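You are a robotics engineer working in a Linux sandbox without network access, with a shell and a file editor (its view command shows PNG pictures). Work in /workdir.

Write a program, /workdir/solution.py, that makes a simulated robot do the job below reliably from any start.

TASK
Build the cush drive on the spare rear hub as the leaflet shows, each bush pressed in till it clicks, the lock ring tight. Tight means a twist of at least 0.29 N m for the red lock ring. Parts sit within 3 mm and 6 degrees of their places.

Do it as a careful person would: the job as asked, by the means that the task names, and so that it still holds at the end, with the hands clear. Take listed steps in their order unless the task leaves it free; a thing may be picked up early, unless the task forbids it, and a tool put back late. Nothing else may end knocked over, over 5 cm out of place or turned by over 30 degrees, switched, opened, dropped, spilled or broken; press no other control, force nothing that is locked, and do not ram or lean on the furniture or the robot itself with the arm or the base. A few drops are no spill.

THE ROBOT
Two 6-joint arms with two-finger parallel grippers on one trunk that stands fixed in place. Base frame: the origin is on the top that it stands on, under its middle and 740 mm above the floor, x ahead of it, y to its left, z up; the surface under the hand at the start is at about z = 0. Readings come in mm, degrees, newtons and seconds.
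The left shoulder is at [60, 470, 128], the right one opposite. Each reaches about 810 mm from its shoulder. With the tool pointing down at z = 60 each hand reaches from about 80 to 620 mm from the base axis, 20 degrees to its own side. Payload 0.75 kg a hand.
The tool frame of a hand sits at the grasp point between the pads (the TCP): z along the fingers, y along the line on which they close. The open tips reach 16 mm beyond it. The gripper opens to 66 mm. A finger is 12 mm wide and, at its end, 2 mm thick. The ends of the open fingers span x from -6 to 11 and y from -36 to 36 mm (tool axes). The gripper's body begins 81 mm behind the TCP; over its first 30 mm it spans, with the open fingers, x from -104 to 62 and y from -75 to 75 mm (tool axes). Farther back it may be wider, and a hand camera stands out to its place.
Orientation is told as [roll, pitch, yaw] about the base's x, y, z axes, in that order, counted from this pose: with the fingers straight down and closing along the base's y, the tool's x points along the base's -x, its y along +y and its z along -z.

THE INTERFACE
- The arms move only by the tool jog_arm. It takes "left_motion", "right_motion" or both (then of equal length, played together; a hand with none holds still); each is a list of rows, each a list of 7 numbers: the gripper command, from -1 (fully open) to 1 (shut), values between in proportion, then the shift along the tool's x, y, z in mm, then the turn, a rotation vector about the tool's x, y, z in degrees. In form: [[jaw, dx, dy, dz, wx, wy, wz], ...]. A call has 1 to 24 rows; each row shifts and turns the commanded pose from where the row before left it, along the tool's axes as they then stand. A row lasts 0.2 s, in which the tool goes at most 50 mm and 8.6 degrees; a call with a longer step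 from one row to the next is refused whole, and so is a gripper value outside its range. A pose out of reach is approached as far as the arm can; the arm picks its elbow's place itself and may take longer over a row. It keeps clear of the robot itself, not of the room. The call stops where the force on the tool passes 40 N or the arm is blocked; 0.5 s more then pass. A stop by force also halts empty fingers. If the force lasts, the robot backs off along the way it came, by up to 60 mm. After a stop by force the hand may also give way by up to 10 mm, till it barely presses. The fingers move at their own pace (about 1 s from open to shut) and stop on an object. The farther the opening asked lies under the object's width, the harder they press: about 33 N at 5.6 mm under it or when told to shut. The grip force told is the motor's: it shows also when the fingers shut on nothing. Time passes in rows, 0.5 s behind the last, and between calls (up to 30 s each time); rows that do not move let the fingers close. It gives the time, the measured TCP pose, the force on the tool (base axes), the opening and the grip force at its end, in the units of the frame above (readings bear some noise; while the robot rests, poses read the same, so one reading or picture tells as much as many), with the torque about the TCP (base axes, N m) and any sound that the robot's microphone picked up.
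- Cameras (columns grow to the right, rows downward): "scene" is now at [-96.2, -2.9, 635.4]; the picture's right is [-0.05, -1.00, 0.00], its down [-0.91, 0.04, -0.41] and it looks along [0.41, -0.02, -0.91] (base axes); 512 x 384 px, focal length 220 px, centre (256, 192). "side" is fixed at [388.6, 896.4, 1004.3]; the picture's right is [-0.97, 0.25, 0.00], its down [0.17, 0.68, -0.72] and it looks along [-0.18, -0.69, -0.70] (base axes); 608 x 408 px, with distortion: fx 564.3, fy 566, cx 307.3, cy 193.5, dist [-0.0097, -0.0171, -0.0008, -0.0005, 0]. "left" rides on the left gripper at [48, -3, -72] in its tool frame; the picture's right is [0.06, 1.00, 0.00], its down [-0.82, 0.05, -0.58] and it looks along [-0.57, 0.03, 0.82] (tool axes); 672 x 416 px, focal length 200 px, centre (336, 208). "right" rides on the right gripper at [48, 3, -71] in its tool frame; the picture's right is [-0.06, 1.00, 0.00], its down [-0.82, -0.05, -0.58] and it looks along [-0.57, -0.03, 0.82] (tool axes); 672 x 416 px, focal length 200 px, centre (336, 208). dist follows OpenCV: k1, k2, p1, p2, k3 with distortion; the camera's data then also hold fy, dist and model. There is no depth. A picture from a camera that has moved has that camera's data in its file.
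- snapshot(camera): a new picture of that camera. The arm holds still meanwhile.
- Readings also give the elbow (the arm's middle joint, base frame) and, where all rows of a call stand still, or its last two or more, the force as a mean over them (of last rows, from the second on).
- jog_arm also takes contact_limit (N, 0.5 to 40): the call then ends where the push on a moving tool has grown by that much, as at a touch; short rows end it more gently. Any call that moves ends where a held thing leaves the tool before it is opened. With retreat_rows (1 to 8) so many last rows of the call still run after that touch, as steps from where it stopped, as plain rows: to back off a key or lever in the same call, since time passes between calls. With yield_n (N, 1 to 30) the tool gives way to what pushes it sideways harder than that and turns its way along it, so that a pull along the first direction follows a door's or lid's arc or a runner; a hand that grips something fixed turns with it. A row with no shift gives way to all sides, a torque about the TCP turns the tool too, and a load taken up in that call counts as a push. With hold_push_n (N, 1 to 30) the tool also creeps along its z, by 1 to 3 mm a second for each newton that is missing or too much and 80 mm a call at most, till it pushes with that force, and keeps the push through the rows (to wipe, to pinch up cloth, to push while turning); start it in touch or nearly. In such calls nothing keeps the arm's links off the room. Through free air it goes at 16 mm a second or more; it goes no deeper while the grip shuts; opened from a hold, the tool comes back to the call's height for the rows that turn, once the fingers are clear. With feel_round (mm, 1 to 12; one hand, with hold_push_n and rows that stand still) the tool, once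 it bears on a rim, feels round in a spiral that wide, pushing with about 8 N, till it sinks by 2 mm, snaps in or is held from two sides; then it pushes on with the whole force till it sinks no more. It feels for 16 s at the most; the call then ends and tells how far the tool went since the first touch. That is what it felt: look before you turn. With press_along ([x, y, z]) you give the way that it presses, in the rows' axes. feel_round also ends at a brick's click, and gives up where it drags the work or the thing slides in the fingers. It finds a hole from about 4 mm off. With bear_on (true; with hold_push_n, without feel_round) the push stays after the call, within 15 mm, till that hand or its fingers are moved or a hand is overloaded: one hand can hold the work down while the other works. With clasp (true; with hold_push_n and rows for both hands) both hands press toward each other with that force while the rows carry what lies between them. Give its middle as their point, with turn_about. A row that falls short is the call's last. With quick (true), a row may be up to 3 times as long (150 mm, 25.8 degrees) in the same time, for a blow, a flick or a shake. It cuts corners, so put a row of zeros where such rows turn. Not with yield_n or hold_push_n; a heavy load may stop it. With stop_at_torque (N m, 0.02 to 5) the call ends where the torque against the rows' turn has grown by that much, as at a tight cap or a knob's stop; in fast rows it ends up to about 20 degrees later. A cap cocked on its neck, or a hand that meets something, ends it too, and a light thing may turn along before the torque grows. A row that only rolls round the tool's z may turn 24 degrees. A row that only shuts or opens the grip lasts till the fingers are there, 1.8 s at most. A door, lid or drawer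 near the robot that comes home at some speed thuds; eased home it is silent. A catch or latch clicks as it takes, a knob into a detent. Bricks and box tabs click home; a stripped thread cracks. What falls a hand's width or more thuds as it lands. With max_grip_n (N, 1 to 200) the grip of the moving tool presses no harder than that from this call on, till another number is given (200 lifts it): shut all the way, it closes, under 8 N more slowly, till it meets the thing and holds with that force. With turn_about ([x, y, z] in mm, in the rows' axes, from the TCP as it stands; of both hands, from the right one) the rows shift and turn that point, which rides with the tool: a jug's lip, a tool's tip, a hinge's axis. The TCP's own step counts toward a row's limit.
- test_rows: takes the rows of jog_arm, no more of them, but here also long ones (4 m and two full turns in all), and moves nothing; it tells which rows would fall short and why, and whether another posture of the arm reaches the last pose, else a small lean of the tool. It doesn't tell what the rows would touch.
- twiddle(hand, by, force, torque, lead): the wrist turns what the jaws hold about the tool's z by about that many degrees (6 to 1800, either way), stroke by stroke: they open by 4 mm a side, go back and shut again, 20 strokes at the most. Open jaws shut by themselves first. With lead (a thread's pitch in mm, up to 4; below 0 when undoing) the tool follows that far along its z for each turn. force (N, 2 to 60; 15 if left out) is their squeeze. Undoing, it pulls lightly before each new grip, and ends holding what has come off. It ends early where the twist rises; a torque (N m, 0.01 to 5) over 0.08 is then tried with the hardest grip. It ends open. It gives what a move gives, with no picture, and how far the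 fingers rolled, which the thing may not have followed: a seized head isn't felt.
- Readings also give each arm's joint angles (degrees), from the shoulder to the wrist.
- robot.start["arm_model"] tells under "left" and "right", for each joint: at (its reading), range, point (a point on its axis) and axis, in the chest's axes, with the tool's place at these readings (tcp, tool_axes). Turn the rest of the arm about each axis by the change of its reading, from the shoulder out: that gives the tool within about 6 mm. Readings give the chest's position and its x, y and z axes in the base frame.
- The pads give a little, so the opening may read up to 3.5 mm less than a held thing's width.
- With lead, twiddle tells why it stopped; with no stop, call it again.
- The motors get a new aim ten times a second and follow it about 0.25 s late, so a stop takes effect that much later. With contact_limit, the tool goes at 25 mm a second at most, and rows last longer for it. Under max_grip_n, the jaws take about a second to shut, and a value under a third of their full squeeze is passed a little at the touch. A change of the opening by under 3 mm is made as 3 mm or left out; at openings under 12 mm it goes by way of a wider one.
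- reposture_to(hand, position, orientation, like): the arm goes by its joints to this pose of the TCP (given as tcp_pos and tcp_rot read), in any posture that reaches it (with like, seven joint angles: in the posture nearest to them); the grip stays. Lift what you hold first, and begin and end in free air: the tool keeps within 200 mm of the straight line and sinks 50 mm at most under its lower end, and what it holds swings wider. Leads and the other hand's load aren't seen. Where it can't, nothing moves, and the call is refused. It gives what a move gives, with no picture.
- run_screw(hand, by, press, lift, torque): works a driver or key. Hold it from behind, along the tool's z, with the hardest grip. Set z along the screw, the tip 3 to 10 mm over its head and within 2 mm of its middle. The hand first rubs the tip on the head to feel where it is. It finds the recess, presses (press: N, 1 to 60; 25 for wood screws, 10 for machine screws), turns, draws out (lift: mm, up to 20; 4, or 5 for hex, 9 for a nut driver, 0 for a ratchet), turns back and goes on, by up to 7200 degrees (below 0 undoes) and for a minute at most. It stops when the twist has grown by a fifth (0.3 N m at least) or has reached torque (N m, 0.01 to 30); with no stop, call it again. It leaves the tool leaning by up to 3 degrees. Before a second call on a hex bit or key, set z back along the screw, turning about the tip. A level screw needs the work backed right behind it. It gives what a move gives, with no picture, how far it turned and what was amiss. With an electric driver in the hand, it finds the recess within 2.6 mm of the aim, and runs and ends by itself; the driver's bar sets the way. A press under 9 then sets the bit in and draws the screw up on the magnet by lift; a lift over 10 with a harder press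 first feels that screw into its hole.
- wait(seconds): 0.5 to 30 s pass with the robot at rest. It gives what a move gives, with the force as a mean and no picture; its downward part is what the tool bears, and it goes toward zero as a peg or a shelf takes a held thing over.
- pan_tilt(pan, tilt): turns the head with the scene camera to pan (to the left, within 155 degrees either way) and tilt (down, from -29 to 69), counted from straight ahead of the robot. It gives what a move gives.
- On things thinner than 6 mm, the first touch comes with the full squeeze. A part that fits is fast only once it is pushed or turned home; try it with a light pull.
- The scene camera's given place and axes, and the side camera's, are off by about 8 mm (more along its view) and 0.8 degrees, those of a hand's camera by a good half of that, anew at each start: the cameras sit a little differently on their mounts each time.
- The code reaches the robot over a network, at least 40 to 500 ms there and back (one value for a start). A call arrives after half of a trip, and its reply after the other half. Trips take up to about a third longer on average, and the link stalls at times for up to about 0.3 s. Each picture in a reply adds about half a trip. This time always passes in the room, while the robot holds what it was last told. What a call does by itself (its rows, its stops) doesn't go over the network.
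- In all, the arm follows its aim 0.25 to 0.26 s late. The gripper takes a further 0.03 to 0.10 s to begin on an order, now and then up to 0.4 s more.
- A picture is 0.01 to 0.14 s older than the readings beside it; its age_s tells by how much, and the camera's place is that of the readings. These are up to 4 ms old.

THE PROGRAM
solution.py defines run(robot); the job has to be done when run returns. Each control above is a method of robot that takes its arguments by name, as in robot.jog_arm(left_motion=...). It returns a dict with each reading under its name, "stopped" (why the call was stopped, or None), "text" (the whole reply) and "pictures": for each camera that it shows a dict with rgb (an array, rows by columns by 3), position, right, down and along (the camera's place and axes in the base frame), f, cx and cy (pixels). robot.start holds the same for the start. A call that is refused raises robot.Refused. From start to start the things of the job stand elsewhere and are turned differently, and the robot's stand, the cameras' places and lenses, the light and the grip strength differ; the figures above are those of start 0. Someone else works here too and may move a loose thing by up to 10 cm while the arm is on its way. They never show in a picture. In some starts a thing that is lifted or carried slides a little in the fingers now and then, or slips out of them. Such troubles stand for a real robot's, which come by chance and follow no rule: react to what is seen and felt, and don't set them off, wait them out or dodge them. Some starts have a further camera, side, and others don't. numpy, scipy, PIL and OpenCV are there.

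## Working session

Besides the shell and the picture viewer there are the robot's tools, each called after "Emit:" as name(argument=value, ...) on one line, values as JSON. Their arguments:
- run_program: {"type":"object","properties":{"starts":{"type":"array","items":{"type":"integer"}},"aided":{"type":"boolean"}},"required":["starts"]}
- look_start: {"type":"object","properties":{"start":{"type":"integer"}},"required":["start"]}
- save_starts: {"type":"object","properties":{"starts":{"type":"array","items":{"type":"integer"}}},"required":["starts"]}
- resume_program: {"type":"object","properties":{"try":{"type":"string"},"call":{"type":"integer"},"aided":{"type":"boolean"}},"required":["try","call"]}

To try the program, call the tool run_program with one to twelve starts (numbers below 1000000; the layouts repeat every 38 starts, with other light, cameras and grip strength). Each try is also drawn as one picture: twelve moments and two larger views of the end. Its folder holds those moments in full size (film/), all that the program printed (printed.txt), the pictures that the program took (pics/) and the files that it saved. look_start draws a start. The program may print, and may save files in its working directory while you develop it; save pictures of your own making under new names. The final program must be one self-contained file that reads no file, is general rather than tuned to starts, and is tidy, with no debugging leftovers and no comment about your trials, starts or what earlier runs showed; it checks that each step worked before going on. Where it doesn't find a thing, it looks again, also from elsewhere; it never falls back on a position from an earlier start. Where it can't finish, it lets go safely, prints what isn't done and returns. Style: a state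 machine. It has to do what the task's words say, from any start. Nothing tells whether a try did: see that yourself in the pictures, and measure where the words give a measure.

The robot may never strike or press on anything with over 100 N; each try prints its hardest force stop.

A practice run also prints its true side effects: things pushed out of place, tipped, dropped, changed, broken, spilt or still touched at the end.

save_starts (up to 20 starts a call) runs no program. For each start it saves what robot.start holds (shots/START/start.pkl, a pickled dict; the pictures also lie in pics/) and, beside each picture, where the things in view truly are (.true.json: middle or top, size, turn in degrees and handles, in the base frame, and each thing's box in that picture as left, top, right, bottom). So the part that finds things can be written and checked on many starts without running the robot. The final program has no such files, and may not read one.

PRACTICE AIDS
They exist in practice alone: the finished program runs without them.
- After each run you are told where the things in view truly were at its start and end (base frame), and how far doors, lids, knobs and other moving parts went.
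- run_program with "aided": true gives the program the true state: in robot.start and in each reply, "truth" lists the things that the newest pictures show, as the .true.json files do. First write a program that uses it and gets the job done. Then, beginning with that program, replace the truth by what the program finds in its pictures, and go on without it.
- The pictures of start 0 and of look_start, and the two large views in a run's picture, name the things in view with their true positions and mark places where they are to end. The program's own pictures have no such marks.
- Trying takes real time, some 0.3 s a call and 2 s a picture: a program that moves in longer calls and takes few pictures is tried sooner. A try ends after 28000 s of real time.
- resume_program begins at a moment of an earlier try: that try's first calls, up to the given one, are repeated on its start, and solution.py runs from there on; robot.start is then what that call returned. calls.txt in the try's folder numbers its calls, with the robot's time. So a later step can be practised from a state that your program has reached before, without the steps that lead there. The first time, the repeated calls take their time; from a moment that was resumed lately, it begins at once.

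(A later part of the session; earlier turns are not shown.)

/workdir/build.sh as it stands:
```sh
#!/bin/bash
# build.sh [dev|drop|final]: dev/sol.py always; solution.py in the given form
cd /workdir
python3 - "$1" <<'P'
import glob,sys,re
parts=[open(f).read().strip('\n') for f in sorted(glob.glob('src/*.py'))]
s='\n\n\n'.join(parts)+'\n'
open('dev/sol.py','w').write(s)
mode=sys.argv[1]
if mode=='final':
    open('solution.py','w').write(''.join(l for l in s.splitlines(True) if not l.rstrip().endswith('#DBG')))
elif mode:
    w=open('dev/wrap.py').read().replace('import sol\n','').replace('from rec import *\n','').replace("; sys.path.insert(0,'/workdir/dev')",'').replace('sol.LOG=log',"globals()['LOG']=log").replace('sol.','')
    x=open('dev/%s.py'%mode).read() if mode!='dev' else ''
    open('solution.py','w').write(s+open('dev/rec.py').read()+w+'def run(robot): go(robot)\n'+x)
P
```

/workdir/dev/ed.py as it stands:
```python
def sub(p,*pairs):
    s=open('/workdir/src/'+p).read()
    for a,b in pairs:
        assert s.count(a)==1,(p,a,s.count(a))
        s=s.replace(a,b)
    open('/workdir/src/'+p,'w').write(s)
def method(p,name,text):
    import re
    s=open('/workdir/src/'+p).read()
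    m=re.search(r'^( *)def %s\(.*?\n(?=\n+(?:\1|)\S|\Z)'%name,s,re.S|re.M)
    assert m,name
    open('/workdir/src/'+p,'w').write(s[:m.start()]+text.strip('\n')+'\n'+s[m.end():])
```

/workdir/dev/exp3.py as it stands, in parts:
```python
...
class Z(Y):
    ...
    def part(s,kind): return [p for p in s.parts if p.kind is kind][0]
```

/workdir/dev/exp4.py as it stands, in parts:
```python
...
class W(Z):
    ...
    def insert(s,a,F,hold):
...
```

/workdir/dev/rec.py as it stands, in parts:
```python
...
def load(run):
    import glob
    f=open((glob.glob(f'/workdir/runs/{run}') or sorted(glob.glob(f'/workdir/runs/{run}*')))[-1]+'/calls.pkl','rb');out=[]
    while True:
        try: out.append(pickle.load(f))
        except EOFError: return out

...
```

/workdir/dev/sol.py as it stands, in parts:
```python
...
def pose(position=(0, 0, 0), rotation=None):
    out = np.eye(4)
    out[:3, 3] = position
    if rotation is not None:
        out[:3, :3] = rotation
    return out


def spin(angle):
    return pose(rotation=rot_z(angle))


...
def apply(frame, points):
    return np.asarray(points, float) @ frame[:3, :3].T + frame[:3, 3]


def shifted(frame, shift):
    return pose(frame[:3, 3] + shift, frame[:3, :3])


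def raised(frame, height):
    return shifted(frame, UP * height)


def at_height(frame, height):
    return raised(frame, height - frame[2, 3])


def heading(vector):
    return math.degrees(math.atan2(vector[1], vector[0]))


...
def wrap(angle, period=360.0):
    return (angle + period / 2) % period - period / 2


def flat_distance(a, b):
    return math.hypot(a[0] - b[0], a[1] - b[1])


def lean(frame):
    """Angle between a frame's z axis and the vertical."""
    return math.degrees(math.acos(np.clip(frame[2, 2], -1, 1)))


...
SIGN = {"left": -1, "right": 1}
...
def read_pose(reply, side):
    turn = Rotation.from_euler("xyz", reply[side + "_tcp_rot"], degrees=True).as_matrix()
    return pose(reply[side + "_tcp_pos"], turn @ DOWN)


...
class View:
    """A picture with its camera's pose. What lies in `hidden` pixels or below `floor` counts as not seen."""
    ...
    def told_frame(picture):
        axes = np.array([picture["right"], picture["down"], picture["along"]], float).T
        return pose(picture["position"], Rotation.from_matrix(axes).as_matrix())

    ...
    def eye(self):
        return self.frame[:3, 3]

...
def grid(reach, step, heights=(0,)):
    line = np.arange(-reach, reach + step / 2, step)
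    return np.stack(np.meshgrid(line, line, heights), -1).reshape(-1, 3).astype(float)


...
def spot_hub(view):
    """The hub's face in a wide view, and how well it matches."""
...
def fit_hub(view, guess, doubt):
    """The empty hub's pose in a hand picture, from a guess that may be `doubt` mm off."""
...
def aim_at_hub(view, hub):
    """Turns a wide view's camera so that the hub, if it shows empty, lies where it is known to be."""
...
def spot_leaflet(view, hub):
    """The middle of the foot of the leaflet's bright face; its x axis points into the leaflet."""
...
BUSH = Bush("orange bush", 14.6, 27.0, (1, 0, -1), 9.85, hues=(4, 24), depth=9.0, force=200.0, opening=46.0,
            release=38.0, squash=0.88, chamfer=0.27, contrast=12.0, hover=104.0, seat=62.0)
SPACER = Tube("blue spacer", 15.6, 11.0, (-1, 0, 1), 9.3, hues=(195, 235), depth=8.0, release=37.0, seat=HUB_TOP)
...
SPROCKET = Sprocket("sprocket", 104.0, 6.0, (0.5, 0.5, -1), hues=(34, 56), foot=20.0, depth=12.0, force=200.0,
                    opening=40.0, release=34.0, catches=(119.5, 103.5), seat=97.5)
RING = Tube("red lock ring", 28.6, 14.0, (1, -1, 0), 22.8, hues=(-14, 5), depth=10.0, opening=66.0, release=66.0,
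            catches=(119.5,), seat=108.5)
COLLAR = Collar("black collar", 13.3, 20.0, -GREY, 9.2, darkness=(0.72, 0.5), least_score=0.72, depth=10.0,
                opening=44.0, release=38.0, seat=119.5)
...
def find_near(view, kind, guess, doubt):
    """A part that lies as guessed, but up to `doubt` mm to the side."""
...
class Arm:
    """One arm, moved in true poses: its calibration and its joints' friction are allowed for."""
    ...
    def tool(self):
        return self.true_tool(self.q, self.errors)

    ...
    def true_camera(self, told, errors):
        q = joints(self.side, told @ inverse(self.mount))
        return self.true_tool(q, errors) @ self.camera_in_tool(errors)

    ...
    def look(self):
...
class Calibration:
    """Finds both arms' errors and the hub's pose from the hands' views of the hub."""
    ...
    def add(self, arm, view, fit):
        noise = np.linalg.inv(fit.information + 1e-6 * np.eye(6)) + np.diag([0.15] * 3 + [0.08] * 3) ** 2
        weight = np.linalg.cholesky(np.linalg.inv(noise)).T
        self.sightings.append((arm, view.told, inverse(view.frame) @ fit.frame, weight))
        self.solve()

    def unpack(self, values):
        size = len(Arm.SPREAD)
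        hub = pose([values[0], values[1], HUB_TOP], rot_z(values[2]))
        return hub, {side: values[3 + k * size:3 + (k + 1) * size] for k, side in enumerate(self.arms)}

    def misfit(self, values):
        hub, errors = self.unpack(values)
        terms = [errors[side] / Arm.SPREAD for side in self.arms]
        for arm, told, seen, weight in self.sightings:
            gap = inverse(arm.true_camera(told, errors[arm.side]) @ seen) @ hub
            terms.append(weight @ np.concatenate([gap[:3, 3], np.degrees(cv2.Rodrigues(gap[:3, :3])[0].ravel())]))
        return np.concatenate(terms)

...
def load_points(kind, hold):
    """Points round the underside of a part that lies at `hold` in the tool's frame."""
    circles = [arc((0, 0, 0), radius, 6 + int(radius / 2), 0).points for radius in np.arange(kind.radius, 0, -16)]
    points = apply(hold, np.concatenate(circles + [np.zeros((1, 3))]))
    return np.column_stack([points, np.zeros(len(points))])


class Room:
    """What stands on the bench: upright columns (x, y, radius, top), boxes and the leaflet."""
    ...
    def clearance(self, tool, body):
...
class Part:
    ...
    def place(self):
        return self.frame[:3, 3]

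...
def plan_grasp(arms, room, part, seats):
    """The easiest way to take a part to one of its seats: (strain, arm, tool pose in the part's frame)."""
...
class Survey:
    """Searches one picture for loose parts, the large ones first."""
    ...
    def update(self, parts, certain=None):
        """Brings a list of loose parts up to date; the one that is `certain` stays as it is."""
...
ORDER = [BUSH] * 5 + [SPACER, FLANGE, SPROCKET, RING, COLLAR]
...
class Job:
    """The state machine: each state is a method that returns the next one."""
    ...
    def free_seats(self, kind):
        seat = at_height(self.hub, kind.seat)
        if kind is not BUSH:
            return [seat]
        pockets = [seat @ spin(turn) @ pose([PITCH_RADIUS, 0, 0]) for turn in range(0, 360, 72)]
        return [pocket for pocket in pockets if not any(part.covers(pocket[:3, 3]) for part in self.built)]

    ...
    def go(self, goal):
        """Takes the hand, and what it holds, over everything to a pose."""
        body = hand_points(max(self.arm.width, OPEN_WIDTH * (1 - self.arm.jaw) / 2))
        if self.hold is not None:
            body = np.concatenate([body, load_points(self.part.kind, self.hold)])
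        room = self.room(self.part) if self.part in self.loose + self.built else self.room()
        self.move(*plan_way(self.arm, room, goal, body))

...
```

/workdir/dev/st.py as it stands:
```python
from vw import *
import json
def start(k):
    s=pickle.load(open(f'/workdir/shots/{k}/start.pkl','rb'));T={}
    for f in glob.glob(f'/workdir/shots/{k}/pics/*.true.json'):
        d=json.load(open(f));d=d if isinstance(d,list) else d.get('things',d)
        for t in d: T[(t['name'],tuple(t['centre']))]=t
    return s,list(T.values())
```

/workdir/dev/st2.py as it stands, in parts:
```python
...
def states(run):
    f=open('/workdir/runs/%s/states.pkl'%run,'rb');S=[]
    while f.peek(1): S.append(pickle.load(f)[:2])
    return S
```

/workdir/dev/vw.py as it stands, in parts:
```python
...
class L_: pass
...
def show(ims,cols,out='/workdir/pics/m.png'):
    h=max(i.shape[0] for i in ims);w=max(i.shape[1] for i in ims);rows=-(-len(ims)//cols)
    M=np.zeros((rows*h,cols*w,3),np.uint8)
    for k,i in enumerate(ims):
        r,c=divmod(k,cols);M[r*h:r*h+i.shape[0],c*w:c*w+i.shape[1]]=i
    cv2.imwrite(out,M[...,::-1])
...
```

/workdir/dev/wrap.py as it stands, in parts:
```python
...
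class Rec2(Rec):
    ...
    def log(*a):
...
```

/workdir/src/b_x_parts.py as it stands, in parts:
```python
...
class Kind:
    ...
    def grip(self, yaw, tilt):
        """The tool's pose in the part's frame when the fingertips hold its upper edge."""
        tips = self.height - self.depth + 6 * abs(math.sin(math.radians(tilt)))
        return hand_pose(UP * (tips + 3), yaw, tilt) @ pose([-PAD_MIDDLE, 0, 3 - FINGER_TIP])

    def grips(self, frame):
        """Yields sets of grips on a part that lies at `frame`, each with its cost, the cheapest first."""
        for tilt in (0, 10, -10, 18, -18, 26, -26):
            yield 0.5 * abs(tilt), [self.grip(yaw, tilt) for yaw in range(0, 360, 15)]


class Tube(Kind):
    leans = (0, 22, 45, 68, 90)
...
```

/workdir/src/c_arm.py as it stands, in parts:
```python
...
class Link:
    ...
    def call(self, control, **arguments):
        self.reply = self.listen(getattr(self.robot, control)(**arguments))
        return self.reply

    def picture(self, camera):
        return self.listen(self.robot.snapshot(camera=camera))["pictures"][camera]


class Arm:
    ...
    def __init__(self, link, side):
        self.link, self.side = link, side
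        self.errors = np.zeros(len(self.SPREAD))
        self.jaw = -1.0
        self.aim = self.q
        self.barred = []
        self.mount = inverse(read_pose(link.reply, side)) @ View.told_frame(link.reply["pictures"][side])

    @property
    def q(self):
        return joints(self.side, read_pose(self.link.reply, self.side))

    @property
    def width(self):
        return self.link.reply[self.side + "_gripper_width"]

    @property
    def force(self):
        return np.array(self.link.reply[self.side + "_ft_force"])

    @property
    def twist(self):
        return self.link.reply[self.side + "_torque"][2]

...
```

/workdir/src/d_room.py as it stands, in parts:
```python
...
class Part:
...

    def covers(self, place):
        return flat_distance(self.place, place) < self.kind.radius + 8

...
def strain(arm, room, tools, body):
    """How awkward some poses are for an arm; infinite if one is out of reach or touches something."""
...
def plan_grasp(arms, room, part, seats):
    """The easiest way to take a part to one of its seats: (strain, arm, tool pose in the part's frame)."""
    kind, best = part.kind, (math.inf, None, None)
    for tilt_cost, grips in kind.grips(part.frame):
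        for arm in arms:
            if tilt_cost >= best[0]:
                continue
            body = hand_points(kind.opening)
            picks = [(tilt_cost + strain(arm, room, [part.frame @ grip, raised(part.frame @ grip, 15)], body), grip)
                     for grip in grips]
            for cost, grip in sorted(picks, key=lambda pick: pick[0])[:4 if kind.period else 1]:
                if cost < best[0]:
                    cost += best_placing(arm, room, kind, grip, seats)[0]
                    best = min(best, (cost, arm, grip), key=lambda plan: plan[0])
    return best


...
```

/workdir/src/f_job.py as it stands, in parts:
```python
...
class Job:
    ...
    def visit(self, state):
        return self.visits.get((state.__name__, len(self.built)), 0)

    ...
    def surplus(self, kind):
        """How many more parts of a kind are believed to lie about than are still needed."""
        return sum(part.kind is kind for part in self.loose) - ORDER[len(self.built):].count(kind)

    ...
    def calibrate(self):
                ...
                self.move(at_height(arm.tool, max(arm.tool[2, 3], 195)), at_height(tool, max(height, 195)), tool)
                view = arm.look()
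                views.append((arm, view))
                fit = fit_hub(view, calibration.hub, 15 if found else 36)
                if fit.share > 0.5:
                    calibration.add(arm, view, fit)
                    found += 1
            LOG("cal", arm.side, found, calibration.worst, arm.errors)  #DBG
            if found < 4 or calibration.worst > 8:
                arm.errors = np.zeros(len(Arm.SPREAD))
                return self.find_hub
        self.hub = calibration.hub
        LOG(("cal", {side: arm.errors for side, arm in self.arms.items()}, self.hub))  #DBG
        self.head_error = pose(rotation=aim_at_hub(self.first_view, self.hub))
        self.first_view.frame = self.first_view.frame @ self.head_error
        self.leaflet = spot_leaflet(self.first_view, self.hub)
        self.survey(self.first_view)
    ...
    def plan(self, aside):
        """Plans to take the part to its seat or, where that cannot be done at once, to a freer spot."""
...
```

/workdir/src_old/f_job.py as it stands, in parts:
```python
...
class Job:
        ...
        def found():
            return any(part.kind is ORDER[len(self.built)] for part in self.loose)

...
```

```bash
cd /workdir && cat > dev/t61.py <<'E'
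import sys,glob,json,re; sys.path.insert(0,'/workdir/dev')
from vw import *
def pic(p):
    j=json.load(open(p[:-4]+'.json'));j['rgb']=cv2.imread(p)[...,::-1].copy();return j
def rounds(run,ref):
    C=load(ref);link=L_();link.reply=C[0][2]
    arms={s:Arm(link,s) for s in ('left','right')}
    R=[]
    for p in sorted(glob.glob('/workdir/runs/%s/pics/*.png'%run)):
        n,c=p.split('/')[-1][:-4].split('_')
        if n=='000': continue
        if c=='scene': R.append([])
        R[-1].append((int(n),c,pic(p)))
    return link,arms,R
if __name__=='__main__':
  link,arms,R=rounds(sys.argv[1],sys.argv[2])
  for r in R[:int(sys.argv[3])]:
    v=View(r[0][2]);hub,m=spot_hub(v);lf=spot_leaflet(v,hub);print('scene',r[0][0],hub[:3,3],'%.1f'%heading(hub[:,0]),'%.2f'%m,'leaf',lf[:3,3],'%.1f'%heading(lf[:,0]))
    for a in arms.values(): a.errors=a.errors*0
    cal=Calibration(arms,hub);found={'left':0,'right':0}
    for n,c,P in r[1:13]:
        a=arms[c];link.picture=lambda c:P;w=a.look();fit=fit_hub(w,cal.hub,15 if found[c] else 36)
        if fit.share>.5: cal.add(a,w,fit);found[c]+=1
        print('  ',n,c,'%.2f'%fit.share,fit.count,'worst %.1f'%cal.worst,end=';')
    vals=np.concatenate([[*cal.hub[:2,3],heading(cal.hub[:,0])]]+[a.errors for a in arms.values()]);M=cal.misfit(vals)
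    print('\n prior',np.abs(M[:34]).max().round(1),'hub',cal.hub[:3,3]);print(M[34:].reshape(-1,6).round(1).T)
E
python3 dev/t61.py 053_start28 054_start28 6
```

```text
scene 5 [296. -28.  77.] 0.0 0.74 leaf [555.  20.   0.] 0.0
   10 left 0.97 224 worst 0.7;   15 left 0.98 237 worst 1.5;   19 left 1.00 250 worst 2.0;   25 left 0.94 234 worst 2.0;   29 left 0.96 238 worst 2.1;   34 left 0.99 241 worst 2.1;   43 right 0.97 242 worst 2.1;   47 right 0.98 244 worst 2.1;   52 right 0.98 244 worst 9.1;   57 right 0.92 231 worst 8.9;   62 right 0.97 243 worst 12.1;   66 right 0.98 245 worst 14.4;
 prior 2.3 hub [284.89 -28.16  77.  ]
[[  0.6  -1.6   1.6   0.3   0.4  -1.2  -1.9   2.5  -1.3   0.3  -2.    2.2]
 [  1.3  -1.4   1.1   0.   -0.5  -0.4  -4.3   0.7  -0.5   0.9   2.7   0.6]
 [ -2.1   2.2   0.5   0.1   0.2  -0.9  -1.4   1.7 -14.4   1.2   5.2   7.9]
 [ -0.3  -0.9   1.    0.5  -0.9   0.   -1.3  -0.3  -2.3  -1.2  -0.6  -0.9]
 [ -1.1   1.   -0.2   0.6  -0.4  -0.6  -0.3  -0.4  -0.2   0.1  -0.4  -0.9]
 [  0.1   0.1  -0.1  -0.4  -0.   -0.2   0.1  -0.3  -0.    1.3  -0.4   0. ]]
scene 74 [296. -28.  77.] 0.0 0.74 leaf [555.  20.   0.] 0.0
   79 left 0.97 227 worst 0.7;   84 left 0.99 241 worst 2.6;   88 left 1.00 250 worst 7.0;   94 left 0.93 226 worst 7.4;   98 left 0.97 237 worst 7.1;   103 left 1.00 243 worst 7.7;   111 right 0.95 236 worst 7.7;   116 right 0.96 241 worst 7.7;   121 right 0.96 241 worst 7.6;   126 right 0.92 230 worst 7.6;   130 right 0.98 246 worst 10.7;   135 right 0.98 245 worst 10.1;
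 prior 3.1 hub [288.81 -28.78  77.  ]
[[ -1.2  -1.2   1.1   0.9  -1.1   1.5  -0.7  -2.9   3.1   0.1  -0.7   1.1]
 [  4.7  -7.2   3.9   0.3   0.1  -1.6  -3.9   2.8  -5.4   0.9   2.4   3.3]
 [ -3.3   6.3  -7.6   0.4   1.9   2.9  -5.1  -3.5 -10.1   2.1   8.3   8.1]
 [  0.6  -1.9   0.3   1.2  -0.1  -0.4  -1.7  -0.6  -2.2  -0.9  -0.6  -0.5]
 [ -0.9  -0.5   0.9   0.7   0.5   0.9  -0.9  -0.5  -0.4  -0.5  -0.3  -1.2]
 [  0.2   0.1   0.7  -1.7   0.1   0.2   0.1  -0.3  -1.    1.9  -0.4   0.2]]
scene 142 [296. -28.  77.] 0.0 0.74 leaf [555.  20.   0.] 0.0
   146 left 0.97 232 worst 0.6;   151 left 0.97 231 worst 2.2;   155 left 1.00 247 worst 4.0;   160 left 0.92 229 worst 4.1;   164 left 0.97 240 worst 4.4;   169 left 0.99 239 worst 4.7;   177 right 0.96 241 worst 4.7;   181 right 0.97 243 worst 4.7;   185 right 0.98 244 worst 4.7;   190 right 0.93 233 worst 4.7;   194 right 0.98 245 worst 4.7;   199 right 0.99 247 worst 8.0;
 prior 2.3 hub [285.   -26.87  77.  ]
[[ 0.7 -1.3  3.   0.2 -0.5 -2.1  0.3 -1.1  0.4  0.  -0.8  1.2]
 [-0.7 -2.   2.5  0.   0.7 -0.5 -1.8  1.8 -2.5  0.3  1.   1.2]
 [-1.5  4.7 -2.  -0.2 -0.5 -0.7 -3.8  1.3 -6.9  1.5 -0.2  8. ]
 [-1.  -0.8  0.1  1.2 -1.2 -0.5 -0.8  0.  -1.3 -0.5 -0.7  0. ]
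 [-0.6  0.6 -0.2  0.6 -0.5 -1.2 -0.6 -0.2 -0.  -0.2  0.2 -0.7]
 [-0.3 -0.   0.9 -1.2 -0.2 -0.2 -0.  -0.3 -0.1  1.  -0.3  0.1]]
scene 205 [296. -28.  77.] 0.0 0.74 leaf [555.  20.   0.] 0.0
   209 left 0.97 229 worst 0.7;   213 left 0.98 236 worst 1.0;   218 left 1.00 250 worst 3.5;   222 left 0.91 227 worst 3.6;   226 left 0.98 240 worst 4.5;   231 left 1.00 243 worst 5.8;   239 right 0.96 241 worst 5.8;   243 right 0.97 243 worst 5.8;   247 right 0.97 243 worst 5.8;   252 right 0.94 234 worst 6.2;   256 right 0.98 244 worst 6.0;   260 right 0.98 245 worst 9.9;
 prior 2.7 hub [286.64 -29.87  77.  ]
[[ 0.5 -2.6  2.3  0.6 -0.3 -0.3  1.9 -0.3  1.7 -0.2 -3.  -0.1]
 [ 1.8 -1.8 -0.1 -0.  -0.7  0.8 -2.6  0.2  0.1  0.2 -0.4  2.3]
 [-1.7  2.3 -5.8  0.2  0.9  4.1 -7.1  3.3 -1.7  2.4 -6.7  9.9]
 [ 0.2 -1.3 -0.1  1.2 -0.1 -0.5 -0.8  0.3 -0.3 -0.2 -0.6  1.1]
 [-1.5  0.4  1.   0.2  0.5  0.9 -0.3  0.  -0.  -0.6  0.3 -0. ]
 [-0.  -0.   0.6 -1.2 -0.   0.2 -0.2 -0.2 -0.4  1.5 -0.1 -0.2]]
scene 267 [296. -28.  77.] 0.0 0.74 leaf [555.  20.   0.] 0.0
   271 left 0.96 231 worst 0.7;   275 left 0.98 235 worst 0.8;   279 left 1.00 250 worst 4.8;   284 left 0.94 235 worst 5.6;   288 left 0.97 238 worst 6.4;   292 left 1.00 248 worst 9.1;
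 prior 1.6 hub [274.95 -37.49  77.  ]
[[ 0.3  0.2 -1.1  0.5 -0.7  1. ]
 [ 1.7 -1.   0.6 -0.  -1.1 -0.2]
 [ 0.2  1.1 -9.1  0.3 -1.2  8.7]
 [ 0.2 -1.9 -0.9  1.4  0.2 -0.6]
 [-1.3 -0.1  1.9 -0.2  1.1  1.5]
 [ 0.1 -0.1  0.6 -0.7  0.1  0.1]]
scene 297 [296. -28.  77.] 0.0 0.74 leaf [555.  20.   0.] 0.0
   301 left 0.97 224 worst 0.6;   305 left 0.99 238 worst 2.7;   309 left 1.00 250 worst 5.3;   314 left 0.93 233 worst 5.6;   318 left 0.96 239 worst 6.4;   322 left 0.99 241 worst 6.5;   330 right 0.96 241 worst 6.5;   334 right 0.98 244 worst 6.5;   338 right 0.98 244 worst 6.5;   342 right 0.92 230 worst 6.5;   347 right 0.98 245 worst 6.5;   351 right 0.98 246 worst 6.5;
 prior 2.0 hub [285.87 -27.7   77.  ]
[[-1.6  2.1 -0.   0.   0.2 -0.7 -0.3  1.   0.7 -0.  -0.2 -1.2]
 [-0.3 -1.1  1.2  0.2 -0.5  0.6 -2.7 -0.2  1.9  0.5  1.5 -0.8]
 [-1.8  6.5 -2.8 -0.1 -2.3  0.6 -3.5 -3.4  3.1  1.2  0.2  2.5]
 [-0.5 -0.7  1.2  0.4 -1.5  0.2 -0.7 -0.1 -0.  -0.5  0.2 -0.1]
 [-0.5 -0.1 -0.7  1.  -0.4 -1.1 -0.6 -0.3 -0.5 -0.1  0.1 -0.1]
 [-0.1  0.4  0.2 -0.6 -0.1 -0.3  0.1 -0.5 -0.6  1.1  0.3  0.2]]
```

```bash
cd /workdir && cat > dev/t62.py <<'E'
import sys,glob,re; sys.path.insert(0,'/workdir/dev')
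from vw import *
rows=[]
for d in sorted(sum([glob.glob('/workdir/runs/%s*'%p) for p in sys.argv[1:]],[])):
    run=d.split('/')[-1];C=load(run);link=L_();link.reply=C[0][2];arms={s:Arm(link,s) for s in SIGN}
    last=None;dt=[];age=[];mv=[]
    for name,kw,r in C[1:]:
        if name=='cal': break
        if name=='snapshot' and kw['camera'] in arms:
            s=kw['camera'];P=r['pictures'][s];age.append(P['age_s'])
            mv.append(np.linalg.norm(View.told_frame(P)[:3,3]-(read_pose(last,s)@arms[s].mount)[:3,3]))
        elif name=='jog_arm': last=r
    T=[l.split() for l in open(d+'/calls.txt') if l[0].isdigit()][:56]
    dt=[float(b[1])-float(a[1]) for a,b in zip(T,T[1:]) if b[3]=='snapshot']
    w=max(float(x) for x in re.findall(r'\] cal \w+ \d (\S+)',open(d+'/log.txt').read()))
    rows.append((np.mean(dt)-np.mean(age),run,np.mean(dt),np.mean(age),np.mean(mv),np.max(mv),w))
rows.sort()
for r in rows[:14]+rows[-4:]: print('%.2f %s dt %.2f age %.2f moved %.2f max %.2f worst %.1f'%r)
E
python3 dev/t62.py 046 048 049 052 054
```

```text
-0.06 046_start56 dt 0.03 age 0.09 moved 0.45 max 0.74 worst 6.0
-0.04 054_start28 dt 0.07 age 0.11 moved 0.41 max 0.83 worst 6.7
-0.04 049_start91 dt 0.05 age 0.09 moved 0.61 max 1.05 worst 2.8
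0.00 046_start55 dt 0.08 age 0.08 moved 0.54 max 1.29 worst 3.6
0.01 049_start90 dt 0.08 age 0.08 moved 0.61 max 1.26 worst 2.7
0.02 048_start80 dt 0.13 age 0.11 moved 0.57 max 1.53 worst 3.6
0.02 052_start98 dt 0.12 age 0.09 moved 0.64 max 1.81 worst 1.7
0.04 048_start79 dt 0.08 age 0.04 moved 0.73 max 1.19 worst 2.4
0.04 046_start57 dt 0.13 age 0.09 moved 0.65 max 1.46 worst 2.1
0.04 052_start95 dt 0.08 age 0.03 moved 0.60 max 1.12 worst 1.6
0.05 046_start59 dt 0.08 age 0.03 moved 0.62 max 1.19 worst 2.9
0.05 048_start81 dt 0.08 age 0.03 moved 0.71 max 2.12 worst 3.2
0.06 049_start93 dt 0.09 age 0.04 moved 0.57 max 0.96 worst 4.8
0.06 048_start60 dt 0.08 age 0.03 moved 0.43 max 0.96 worst 1.4
0.36 049_start88 dt 0.38 age 0.02 moved 0.57 max 1.25 worst 1.8
0.43 048_start77 dt 0.47 age 0.04 moved 0.62 max 1.61 worst 1.6
0.43 046_start58 dt 0.47 age 0.03 moved 0.91 max 1.89 worst 1.2
0.48 048_start61 dt 0.51 age 0.03 moved 0.80 max 1.37 worst 1.5
```

```bash
cd /workdir && cat > dev/t63.py <<'E'
import sys,glob,re; sys.path.insert(0,'/workdir/dev')
from vw import *
import sol
class RB: Refused=Exception
exec(open('/workdir/dev/wrap.py').read().split('def go(')[0])
def job_at(run,built):
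    f=open('/workdir/runs/%s/states.pkl'%run,'rb');S=[]
    while f.peek(1): S.append(pickle.load(f))
    n=[x[0] for x in S if x[1]=='choose' and len(x[2]['L']['built'])==built][0]
    r=RB();r.start=pickle.load(open('/workdir/runs/%s/calls.pkl'%run,'rb'))[2];j=Job(r);unpack(j,run,n,'choose');return j
def chart(j,kind,xs,ys):
    room=Room(j.hub,j.leaflet,j.built+j.fixtures);out=[]
    for x in xs:
        line=''
        for y in ys:
            p=Part(kind,pose([x,y,0]))
            if room.clearance(raised(p.frame,1),load_points(kind,np.eye(4)))<=0: line+=' ';continue
            c=plan_grasp(j.arms.values(),room,p,j.free_seats(kind))[0]
            line+='#' if c==math.inf else str(min(9,int(c/10))) if c>=20 else '.'
        out.append('%4d %s'%(x,line))
    return out
if __name__=='__main__':
    ch=[]
    for run,b in (('054_start28',4),('054_start28',5),('054_start28',6),('054_start31',8)):
        j=job_at(run,b);ch.append([('%s %s'%(run[4:],ORDER[b].name)).ljust(30)]+chart(j,ORDER[b],range(520,370,-10),range(180,-181,-15)))
    for l in zip(*ch): print(' |'.join(l))
E
export OMP_NUM_THREADS=1; time python3 dev/t63.py
```

```text
start28 orange bush            |start28 blue spacer            |start28 drive flange           |start31 red lock ring         
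 520 444444455554442           | 520 2222222222334             | 520                           | 520                       ...
 510 33333333333332........... | 510 ...2222222222323322222222 | 510                           | 510                  22......
 500 3333333333222............ | 500 ..........22222.......... | 500                           | 500             222.2........
 490 2222222222222............ | 490 ...........222........... | 490                           | 490         ....22222........
 480 222222222222............. | 480 ......................... | 480 ...                       | 480 .. ........2.2.2.........
 470 22222222222.............. | 470 ......................... | 470 ......................... | 470 ............22##.........
 460 22222222222.............. | 460 ......................... | 460 ......................... | 460 ............3##..........
 450 2222222222............... | 450 ......................... | 450 ......................... | 450 ............22#..........
 440 2222222222............... | 440 ......................... | 440 ......................... | 440 .............2.2.........
 430 222222222................ | 430 ......................... | 430 ......................... | 430 .............2##.........
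 420 222222222.2.............. | 420 ......................... | 420 .......               ... | 420 .............3## ........
 410 22222222222.............. | 410 ......................... | 410 ......                 .. | 410 .............       .....
 400 2222222222222............ | 400 ............22........... | 400 ......                 .. | 400 ............           ..
 390 222222222222............. | 390 ...........2322.......... | 390 ......                  . | 390 ..........              2
 380 222222222          ...... | 380 .........           ..... | 380 .....                   . | 380 .........                
real	0m56.794s
user	0m56.724s
sys	0m0.032s
```

```bash
cd /workdir && tail -42 runs/053_start28/calls.txt | awk '{printf "%s:%s%s ",$1,$2,($4=="snapshot"?"S":"")}'; echo; ls runs/053_start28/pics | grep png | tail -12 | tr '\n' ' '; cat > dev/t64.py <<'E'
from t61 import *
link,arms,R=rounds('053_start28','054_start28')
r=R[5];v=View(r[0][2]);hub,m=spot_hub(v)
cal=Calibration(arms,hub);found={'left':0,'right':0};V=[]
for n,c,P in r[1:13]:
    a=arms[c];link.picture=lambda c:P;w=a.look();fit=fit_hub(w,cal.hub,15 if found[c] else 36);cal.add(a,w,fit);found[c]+=1;V.append((a,w))
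hub=cal.hub;v.frame=v.frame@pose(rotation=aim_at_hub(v,hub));lf=spot_leaflet(v,hub);print(hub[:3,3],'leaf',lf[:3,3],heading(lf[:,0]))
L=[];room=Room(hub,lf,[])
sh=lambda t:print(t,*["%s(%.0f,%.0f)"%(p.kind.name.split()[-1][:3],*p.place[:2]) for p in L])
Survey(v,room).update(L);sh('scene')
for a,w in V:
    w.frame=a.true_camera(w.told,a.errors);Survey(w,room).update(L)
sh('cal')
for n,c,P in r[13:]:
    a=arms[c];link.picture=lambda c:P;w=a.look();print(n,c,w.tool[:3,3],'%.0f'%(180-lean(w.tool)),end='; ')
for a in arms.values(): print(a.errors)
E
cd dev; python3 t64.py
```

```text
465:603.0 466:603.7 467:603.8S 468:604.9 469:605.7 470:606.6 471:607.4 472:608.1 473:608.9 474:609.6 475:627.0 476:627.9 477:629.1 478:629.8 479:631.1 480:631.1S 481:632.3 482:633.0 483:633.8 484:635.1 485:635.9 486:636.6 487:637.6 488:638.5 489:639.5 490:640.4 491:641.5 492:642.3 493:643.8 494:647.0 495:647.7 496:648.5 497:652.2 498:653.8 499:653.8S 500:654.8 501:656.6 502:657.4 503:657.4S 504:660.0 505:663.8 506:664.5 
463_left.png 467_left.png 473_left.png 477_left.png 490_left.png 498_right.png 501_right.png 507_right.png 513_right.png 527_right.png 546_left.png 550_left.png [285.87 -27.7   77.  ] leaf [538.87  20.3    0.  ] 0.20207077450217348
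scene spr(372,-267) rin(211,-325) bus(81,-99) bus(363,73) bus(170,331) bus(445,85) spa(430,21) fla(377,237) col(20,-164)
cal spr(373,-263) rin(213,-322) bus(86,-97) bus(363,71) bus(170,331) bus(443,82) spa(431,22) fla(375,233) col(31,-161) bus(412,-62)
359 left [170.52 328.33  80.13] 0; 363 left [171.16 324.05  50.56] 0; 369 left [169.78 324.24  54.52] 0; 373 left [251.56  -0.58 139.1 ] 1; 387 left [251.33  -2.77 138.69] 1; 394 right [ 81.89 -90.99  80.96] 0; 397 right [ 82.53 -95.7   51.3 ] 0; 403 right [ 81.82 -97.19  55.64] 0; 408 right [248.85 -51.75 136.55] 1; 421 right [248.1  -53.76 139.7 ] 1; 429 left [446.15  79.77  74.65] 0; 435 left [445.53  83.01  49.54] 0; 441 left [445.93  81.92  59.95] 0; 445 left [301.96  14.81 137.78] 0; 459 left [301.21  14.74 139.94] 1; 463 left [364.03  72.88  79.96] 18; 467 left [362.74  74.23  52.11] 18; 473 left [361.39  74.84  58.56] 18; 477 left [334.18 -29.37 140.29] 17; 490 left [334.44 -27.63 143.88] 18; 498 right [413.65 -38.93  80.43] 0; 501 right [413.71 -62.65  45.81] 0; 507 right [412.35 -63.89  57.55] 0; 513 right [298.69 -69.52 140.2 ] 1; 527 right [279.61 -64.81 130.36] 1; 546 left [434.7   18.46  83.14] 11; 550 left [431.17  23.72  59.12] 1; [ 0.57  1.28 -1.71 -0.22  0.31 -1.22 -0.1   0.07  1.35  1.9   0.32  2.81  2.97  6.94  0.01  0.03 -0.02]
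[-0.57 -1.28  4.01 -0.53 -0.24  1.12  0.68 -0.24 -1.75 -1.71 -3.05 -1.57  0.7  -0.74 -0.28  0.08  0.01]
```

```bash
cd /workdir/dev && cat >> t64.py <<'E'
built=[Part(BUSH,at_height(hub,62)@spin(t)@pose([46,0,0])) for t in range(0,360,72)]
L[:]=[p for p in L if p.kind is not BUSH];sp=[p for p in L if p.kind is SPACER][0];ims=[]
for n,c,P in r[-2:]:
    a=arms[c];link.picture=lambda c:P;w=a.look();f=find_near(w,SPACER,sp.frame,20);print(f.frame[:3,3],lean(f.frame),f.share);sp.frame=f.frame
    S=Survey(w,Room(hub,lf,built));im=w.rgb.copy();im[S.view.hidden]//=2;ims.append(im);S.update(L,sp);sh(n)
    print(plan_grasp(arms.values(),Room(hub,lf,built+[p for p in L if p is not sp]),sp,[at_height(hub,77)])[0])
show(ims,2)
E
python3 t64.py | tail -6
```

```text
[431.29  22.82  -5.42] 0.0 0.7468354430379747
546 spr(373,-263) rin(213,-322) spa(431,23) fla(375,233) col(31,-161)
inf
[431.02  22.84  -4.06] 0.0 0.7051282051282052
550 spr(373,-263) rin(213,-322) spa(431,23) fla(375,233) col(31,-161)
24.574348536467355
```

View /workdir/pics/m.png

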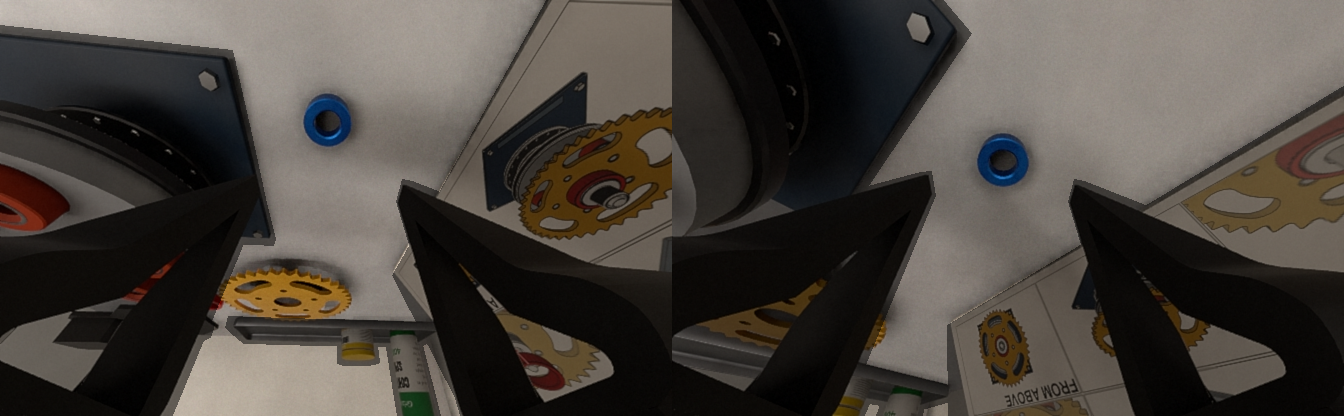

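```bash
cd /workdir && python3 - <<'E'
import sys; sys.path.insert(0,'dev')
from ed import *
sub('c_arm.py',
('''    def picture(self, camera):
        return''','''    def picture(self, camera):
        """A picture is older than its camera's pose, so the robot first comes to rest."""
        self.call("wait", seconds=0.5)
        return'''))
sub('d_room.py',
('''    def covers(self, place):
''','''    @property
    def bottom(self):
        """The height of its lowest point."""
        ends = apply(self.frame, [(0, 0, 0), (0, 0, self.kind.height)])
        return ends[:, 2].min() - self.kind.radius * math.sin(math.radians(lean(self.frame)))

    def covers(self, place):
'''),
('''    kind, best = part.kind, (math.inf, None, None)
    for tilt_cost, grips in kind.grips(part.frame):
''','''    kind, best = part.kind, (math.inf, None, None)
    frame = raised(part.frame, max(0.0, -part.bottom))  # It cannot lie below the bench, wherever it is seen.
    for tilt_cost, grips in kind.grips(frame):
'''),
('''            picks = [(tilt_cost + strain(arm, room, [part.frame @ grip, raised(part.frame @ grip, 15)], body), grip)
''','''            picks = [(tilt_cost + strain(arm, room, [frame @ grip, raised(frame @ grip, 15)], body), grip)
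'''))
sub('f_job.py',
('''calibration.worst > 8:''','''calibration.worst > 6 + 2 * self.visit(self.calibrate):'''))
E
./build.sh; cat > dev/t65.py <<'E'
from t63 import *
from multiprocessing import Pool
xs=range(520,-61,-20);ys=range(420,-421,-20)
def f(a):
    j=job_at(*a);return [('%s %s %.0f,%.0f'%(a[0][4:],ORDER[a[1]].name,*j.hub[:2,3])).ljust(48)]+chart(j,ORDER[a[1]],xs,ys)
if __name__=='__main__':
    A=[(r,int(b)) for r,b in (x.split(':') for x in sys.argv[1:])]
    with Pool(2) as p: ch=p.map(f,A,1)
    for k in range(0,len(ch),3):
        for l in zip(*ch[k:k+3]): print(' |'.join(l))
E
cd dev; export OMP_NUM_THREADS=1; time python3 t65.py 054_start31:4 054_start31:5 054_start31:6 054_start31:8 049_start93:9 054_start31:7
```

```text
start31 orange bush 287,-64                      |start31 blue spacer 287,-64                      |start31 drive flange 287,-64                    
 520     222222246          2................... | 520     2.....224           32222.............. | 520        ...                           ....  
 500     322222223   543332..................... | 500      ......22    222222.................... | 500        ....                     .........  
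 480      2222222222222222...................... | 480      ........222222222..................... | 480        ....              ................  
 460      2222222222222222...................... | 460      ...................................... | 460        .....      .......................  
 440      222222222222222....................... | 440      ...................................... | 440        ..................................  
 420      22222222222222........................ | 420      ...................................... | 420        ............            ..........  
 400      2222222222222......................... | 400      ..................2................... | 400        ...........             ........... 
 380      22222222222222.         .............. | 380      ...............         .............. | 380        ..........               .......... 
 360      22222222222222          .............. | 360      ..............          2............. | 360        ..........               .......... 
 340      222222222222222          ............. | 340      ..............           ............. | 340        ..........               .......... 
 320      222222222222.2.          ............. | 320      ...............          ............. | 320        ..........               .......... 
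 300      222222222222.2.          ............. | 300      ...............          ............. | 300        ..........               .......... 
 280      2222222222.....          ............. | 280      ...............          ............. | 280         .........               .......... 
 260      2222222222.....          ............. | 260      ...............          ............. | 260         ..........              .......... 
 240      3222222222.....          ............. | 240      2..............          ............. | 240         ..........              .......... 
 220      222222222......          ............. | 220       ..............          ............. | 220         ..........              ...........
 200      222222222......          ............. | 200      ...............          ............. | 200         ..........              .........  
 180 55332222222222............................. | 180 3332....................................... | 180        ...........              ........   
 160  5432222222222...........................2  | 160  222.....................................2  | 160       .............            ........    
 140   542222222222..........................2   | 140   2.....................................2   | 140      ...............   ...............     
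 120    4422222222...........................    | 120    2...................................2    | 120      .................................     
 100    5422222222..........................2    | 100     ...................................     | 100       .............     .............      
  80     432222222..........................     |  80     ................2232...............     |  80       ............       ............      
  60     432222222.......   ................     |  60     ..............22   22..............     |  60       ...........         ...........      
  40     4322222222...22     ...............     |  40     .............22     22.............     |  40       ..........           ..........      
  20    54222222222...3       ..............2    |  20     .............2       2.............     |  20       ..........           ..........      
   0    44222222222...5       2..............    |   0    2.............2       2.............2    |   0       ..........           ..........      
 -20   5422222222222..5       2..............2   | -20   2..............2       2..............2   | -20      ...........           ...........     
 -40  54322222222222..45     2................2  | -40  2...............23     2................2  | -40     ............           ............    
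 -60 443222222222222.2226   32.................. | -60 ..................24   32.................. | -60    ..............         ..............   
start31 red lock ring 287,-64                    |start93 black collar 293,-60                     |start31 sprocket 287,-64                        
 520      .......                ............... | 520     .......    2..2.2222................... | 520                                            
 500      .......         22.2.................. | 500     .................2..................... | 500                                            
 480      ........ ........22................... | 480     .................22.................... | 480                                       2    
 460      ................3##................... | 460     .................223........   ........ | 460                                   22222    
 440      .................2.................... | 440     .................2#42.....2     ....... | 440          2                       222222    
 420      .................## .................. | 420     2................24#32...2       ...... | 420          22                      222222    
 400       ...............        ...    ....... | 400     2...............22     2.2       ...... | 400          222222                   22222    
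 380       .............                  ...... | 380      ...............         2       ...... | 380          222222                   22222    
 360       .............                  ...... | 360      ..............          2      ....... | 360          222222                   22222    
 340       .............                   ..... | 340      .............2           22   ........ | 340           22222                   222222   
 320       ............                    ..... | 320      .............2           2222......... | 320           22222                   222222   
 300       ............                    ..... | 300      .............2           2............ | 300           22222                   222222   
 280       ............                   ...... | 280      .............2           2............ | 280           22222                   222222   
 260       ............                  ....... | 260      ..............           2............ | 260           22222                   222222   
 240       .............            2........... | 240      ..............           ............. | 240           22222                   222222   
 220       .............            ............ | 220      ..............2          ............. | 220           22222                   22222    
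 200       .............            ............ | 200      ...............        2.............. | 200           222222                  222      
 180      ...............         .............  | 180 22...................22   22............... | 180           222222                  222      
 160   .....................    ..............   | 160  2........................................  | 160          2222222                  22       
 140    .....................................    | 140   .......................................   | 140          22222222                222       
 120     ...................................     | 120    .....................................    | 120         22222222                222        
 100     ...................................     | 100    2...................................2    | 100         2222222             2222222        
  80     ................. #................     |  80     ................222................     |  80         2222222             2222222        
  60      ..............     ..............      |  60     ................   2...............     |  60         222222               222222        
  40     ..............       ..............     |  40     ..............2     2..............     |  40         222222               222222        
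  20     ..............       ..............     |  20    2.............2       ..............2    |  20         222222               222222        
   0     .............         .............     |   0    ..............2       2..............    |   0         222222               222222        
 -20    ...............       ...............    | -20   ...............2       2...............   | -20        2222222               2222222       
 -40   ................       ................   | -40  .................2     2.................  | -40        2222222               2222222       
 -60  ..................     ..................  | -60 ..................23   3................... | -60       22222222               22222222      
real	2m9.694s
user	3m44.150s
sys	0m0.062s
```

```bash
cd /workdir && python3 - <<'E'
import sys; sys.path.insert(0,'dev')
from ed import *
sub('b_x_parts.py',
('''            yield 0.5 * abs(tilt), [self.grip(yaw, tilt) for yaw in range(0, 360, 15)]
''','''            yield 0.5 * abs(tilt), [self.grip(yaw, tilt) for yaw in range(0, 360, 15)]
        for tilt in range(0, 37, 4):
            yield 30 + 0.5 * tilt, [self.grip(yaw, way * tilt) for yaw in range(0, 360, 5) for way in (-1, 1)]
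'''))
E
./build.sh; cat > dev/t66.py <<'E'
from t63 import *
from multiprocessing import Pool
def f(a):
    j=job_at(*a);y=int(j.hub[1,3]);return [('%s %s %.0f,%.0f'%(a[0][9:],ORDER[a[1]].name[-6:],*j.hub[:2,3])).ljust(26)]+chart(j,ORDER[a[1]],range(500,370,-10),range(100,-101,-10))
if __name__=='__main__':
    A=[(r,int(b)) for r,b in (x.split(':') for x in sys.argv[1:])]
    with Pool(2) as p: ch=p.map(f,A,1)
    for l in zip(*ch): print(' |'.join(l))
E
cd dev; export OMP_NUM_THREADS=1; time python3 t66.py 054_start31:8 049_start93:8 049_start93:9 049_start83:8 049_start83:9 052_start96:8
```

```text
31 k ring 287,-64          |93 k ring 293,-60          |93 collar 293,-60          |83 k ring 291,7            |83 collar 291,7            |96 k ring 287,54          
 500           2222..22... | 500 ..................... | 500 ..........22......... | 500 ........22222........ | 500 .......22222222...... | 500 ..................   
 490    .......22222222... | 490 ..................... | 490 ..................... | 490 ............222...... | 490 ..........2.2222..... | 490 ..........2..........
 480 .........2.22.22..... | 480 ............2........ | 480 ..........2.2........ | 480 .......222232........ | 480 .......2222322....... | 480 .....................
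 470 ..........222553..... | 470 ...........22222..... | 470 ..........222222..... | 470 .......22332332...... | 470 .......223333222..... | 470 .....22..22..........
 460 .........233555...... | 460 ...........2232...... | 460 .........222233...... | 460 .......2256332....... | 460 .......2256332....... | 460 ......23222..........
 450 ..........2335....... | 450 ............25....... | 450 ..........2225332.... | 450 ........22452........ | 450 .......2223322....... | 450 .......322...........
 440 ...........22........ | 440 ...........25563..... | 440 ..........2255432.... | 440 .......235555........ | 440 .......2356332....... | 440 .......252...........
 430 ...........23552..... | 430 ...........236652.... | 430 .........222266322... | 430 .......246652........ | 430 ......22366522....... | 430 .....25652...........
 420 ...........25673  ... | 420 ..........236       . | 420 .........2224774322.. | 420 ......2      ........ | 420 ......22477432....... | 420 .....247522......... 
 410 ...........3          | 410 ..........            | 410 ..........257##   222 | 410 ....            ..... | 410 .....223####322...... | 410           2........  
 400 ..........            | 400 .........             | 400 ........2224          | 400                  .... | 400 ...22         222.... | 400             .......  
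 390 .......               | 390 .....                 | 390 ........22            | 390                       | 390 .               22... | 390                ...   
 380 ......                | 380 .....                 | 380 .......               | 380                       | 380                    .. | 380                 ..   
real	0m56.412s
user	1m50.648s
sys	0m0.060s
```

```bash
cd /workdir && python3 - <<'E'
import sys; sys.path.insert(0,'dev')
from ed import *
method('f_job.py','choose','''
    def choose(self):
        """Picks the next part; what the sprocket would put out of reach is moved away before it goes on."""
        if len(self.built) == len(ORDER):
            return self.finish
        kind = ORDER[len(self.built)]
        if self.surplus(kind) < 0:
            return self.search
        self.part = next(filter(self.soon_out_of_reach, self.loose), None) if kind is SPROCKET else None
        if self.part:
            return self.plan(aside=True)
        parts = [part for part in self.loose if part.kind is kind]
        self.part = max(parts, key=lambda part: abs(part.place[1])) if kind is BUSH else parts[-1]
        return self.plan(aside=False)

    def soon_out_of_reach(self, part):
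        """Whether a part, if it lies a little off its known place, is hard to take once the sprocket is on."""
        def cost(parts, shift):
            room = Room(self.hub, self.leaflet, [other for other in parts + self.built if other is not part])
            moved = Part(part.kind, shifted(part.frame, shift))
            return plan_grasp(self.arms.values(), room, moved, self.free_seats(part.kind))[0]

        if part.kind not in (RING, COLLAR) or flat_distance(part.place, self.hub[:3, 3]) > 200:
            return False
        later = [other for other in self.loose if other.kind is not SPROCKET]
        later.append(Part(SPROCKET, self.free_seats(SPROCKET)[0]))
        bearable = max(30, cost(self.loose, 0) + 5)
        return any(cost(later, shift) > bearable for shift in grid(12, 12))
''')
E
./build.sh dev; awk 'length>120 && !/#DBG/ {print FILENAME": "FNR": "length}' src/*.py; grep -n "def start" -A12 dev/st.py; ls shots | tr '\n' ' '
```

```text
3:def start(k):
4-    s=pickle.load(open(f'/workdir/shots/{k}/start.pkl','rb'));T={}
5-    for f in glob.glob(f'/workdir/shots/{k}/pics/*.true.json'):
6-        d=json.load(open(f));d=d if isinstance(d,list) else d.get('things',d)
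7-        for t in d: T[(t['name'],tuple(t['centre']))]=t
8-    return s,list(T.values())
0 1 10 11 12 13 14 15 16 17 18 19 2 20 21 22 23 24 25 26 27 3 4 5 6 7 8 9 
```

Emit:
save_starts(starts=[28,29,30,31,32,33,34,35,36,37])

```text
shots/28: start.pkl, pics/000_scene.true.json, pics/000_right.true.json, pics/000_left.true.json, pics/000_side.true.json
shots/29: start.pkl, pics/000_scene.true.json, pics/000_right.true.json, pics/000_left.true.json, pics/000_side.true.json
shots/30: start.pkl, pics/000_scene.true.json, pics/000_right.true.json, pics/000_left.true.json, pics/000_side.true.json
shots/31: start.pkl, pics/000_scene.true.json, pics/000_right.true.json, pics/000_left.true.json, pics/000_side.true.json
shots/32: start.pkl, pics/000_scene.true.json, pics/000_right.true.json, pics/000_left.true.json, pics/000_side.true.json
shots/33: start.pkl, pics/000_scene.true.json, pics/000_right.true.json, pics/000_left.true.json, pics/000_side.true.json
shots/34: start.pkl, pics/000_scene.true.json, pics/000_right.true.json, pics/000_left.true.json, pics/000_side.true.json
shots/35: start.pkl, pics/000_scene.true.json, pics/000_right.true.json, pics/000_left.true.json, pics/000_side.true.json
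shots/36: start.pkl, pics/000_scene.true.json, pics/000_right.true.json, pics/000_left.true.json, pics/000_side.true.json
shots/37: start.pkl, pics/000_scene.true.json, pics/000_right.true.json, pics/000_left.true.json, pics/000_side.true.json
```

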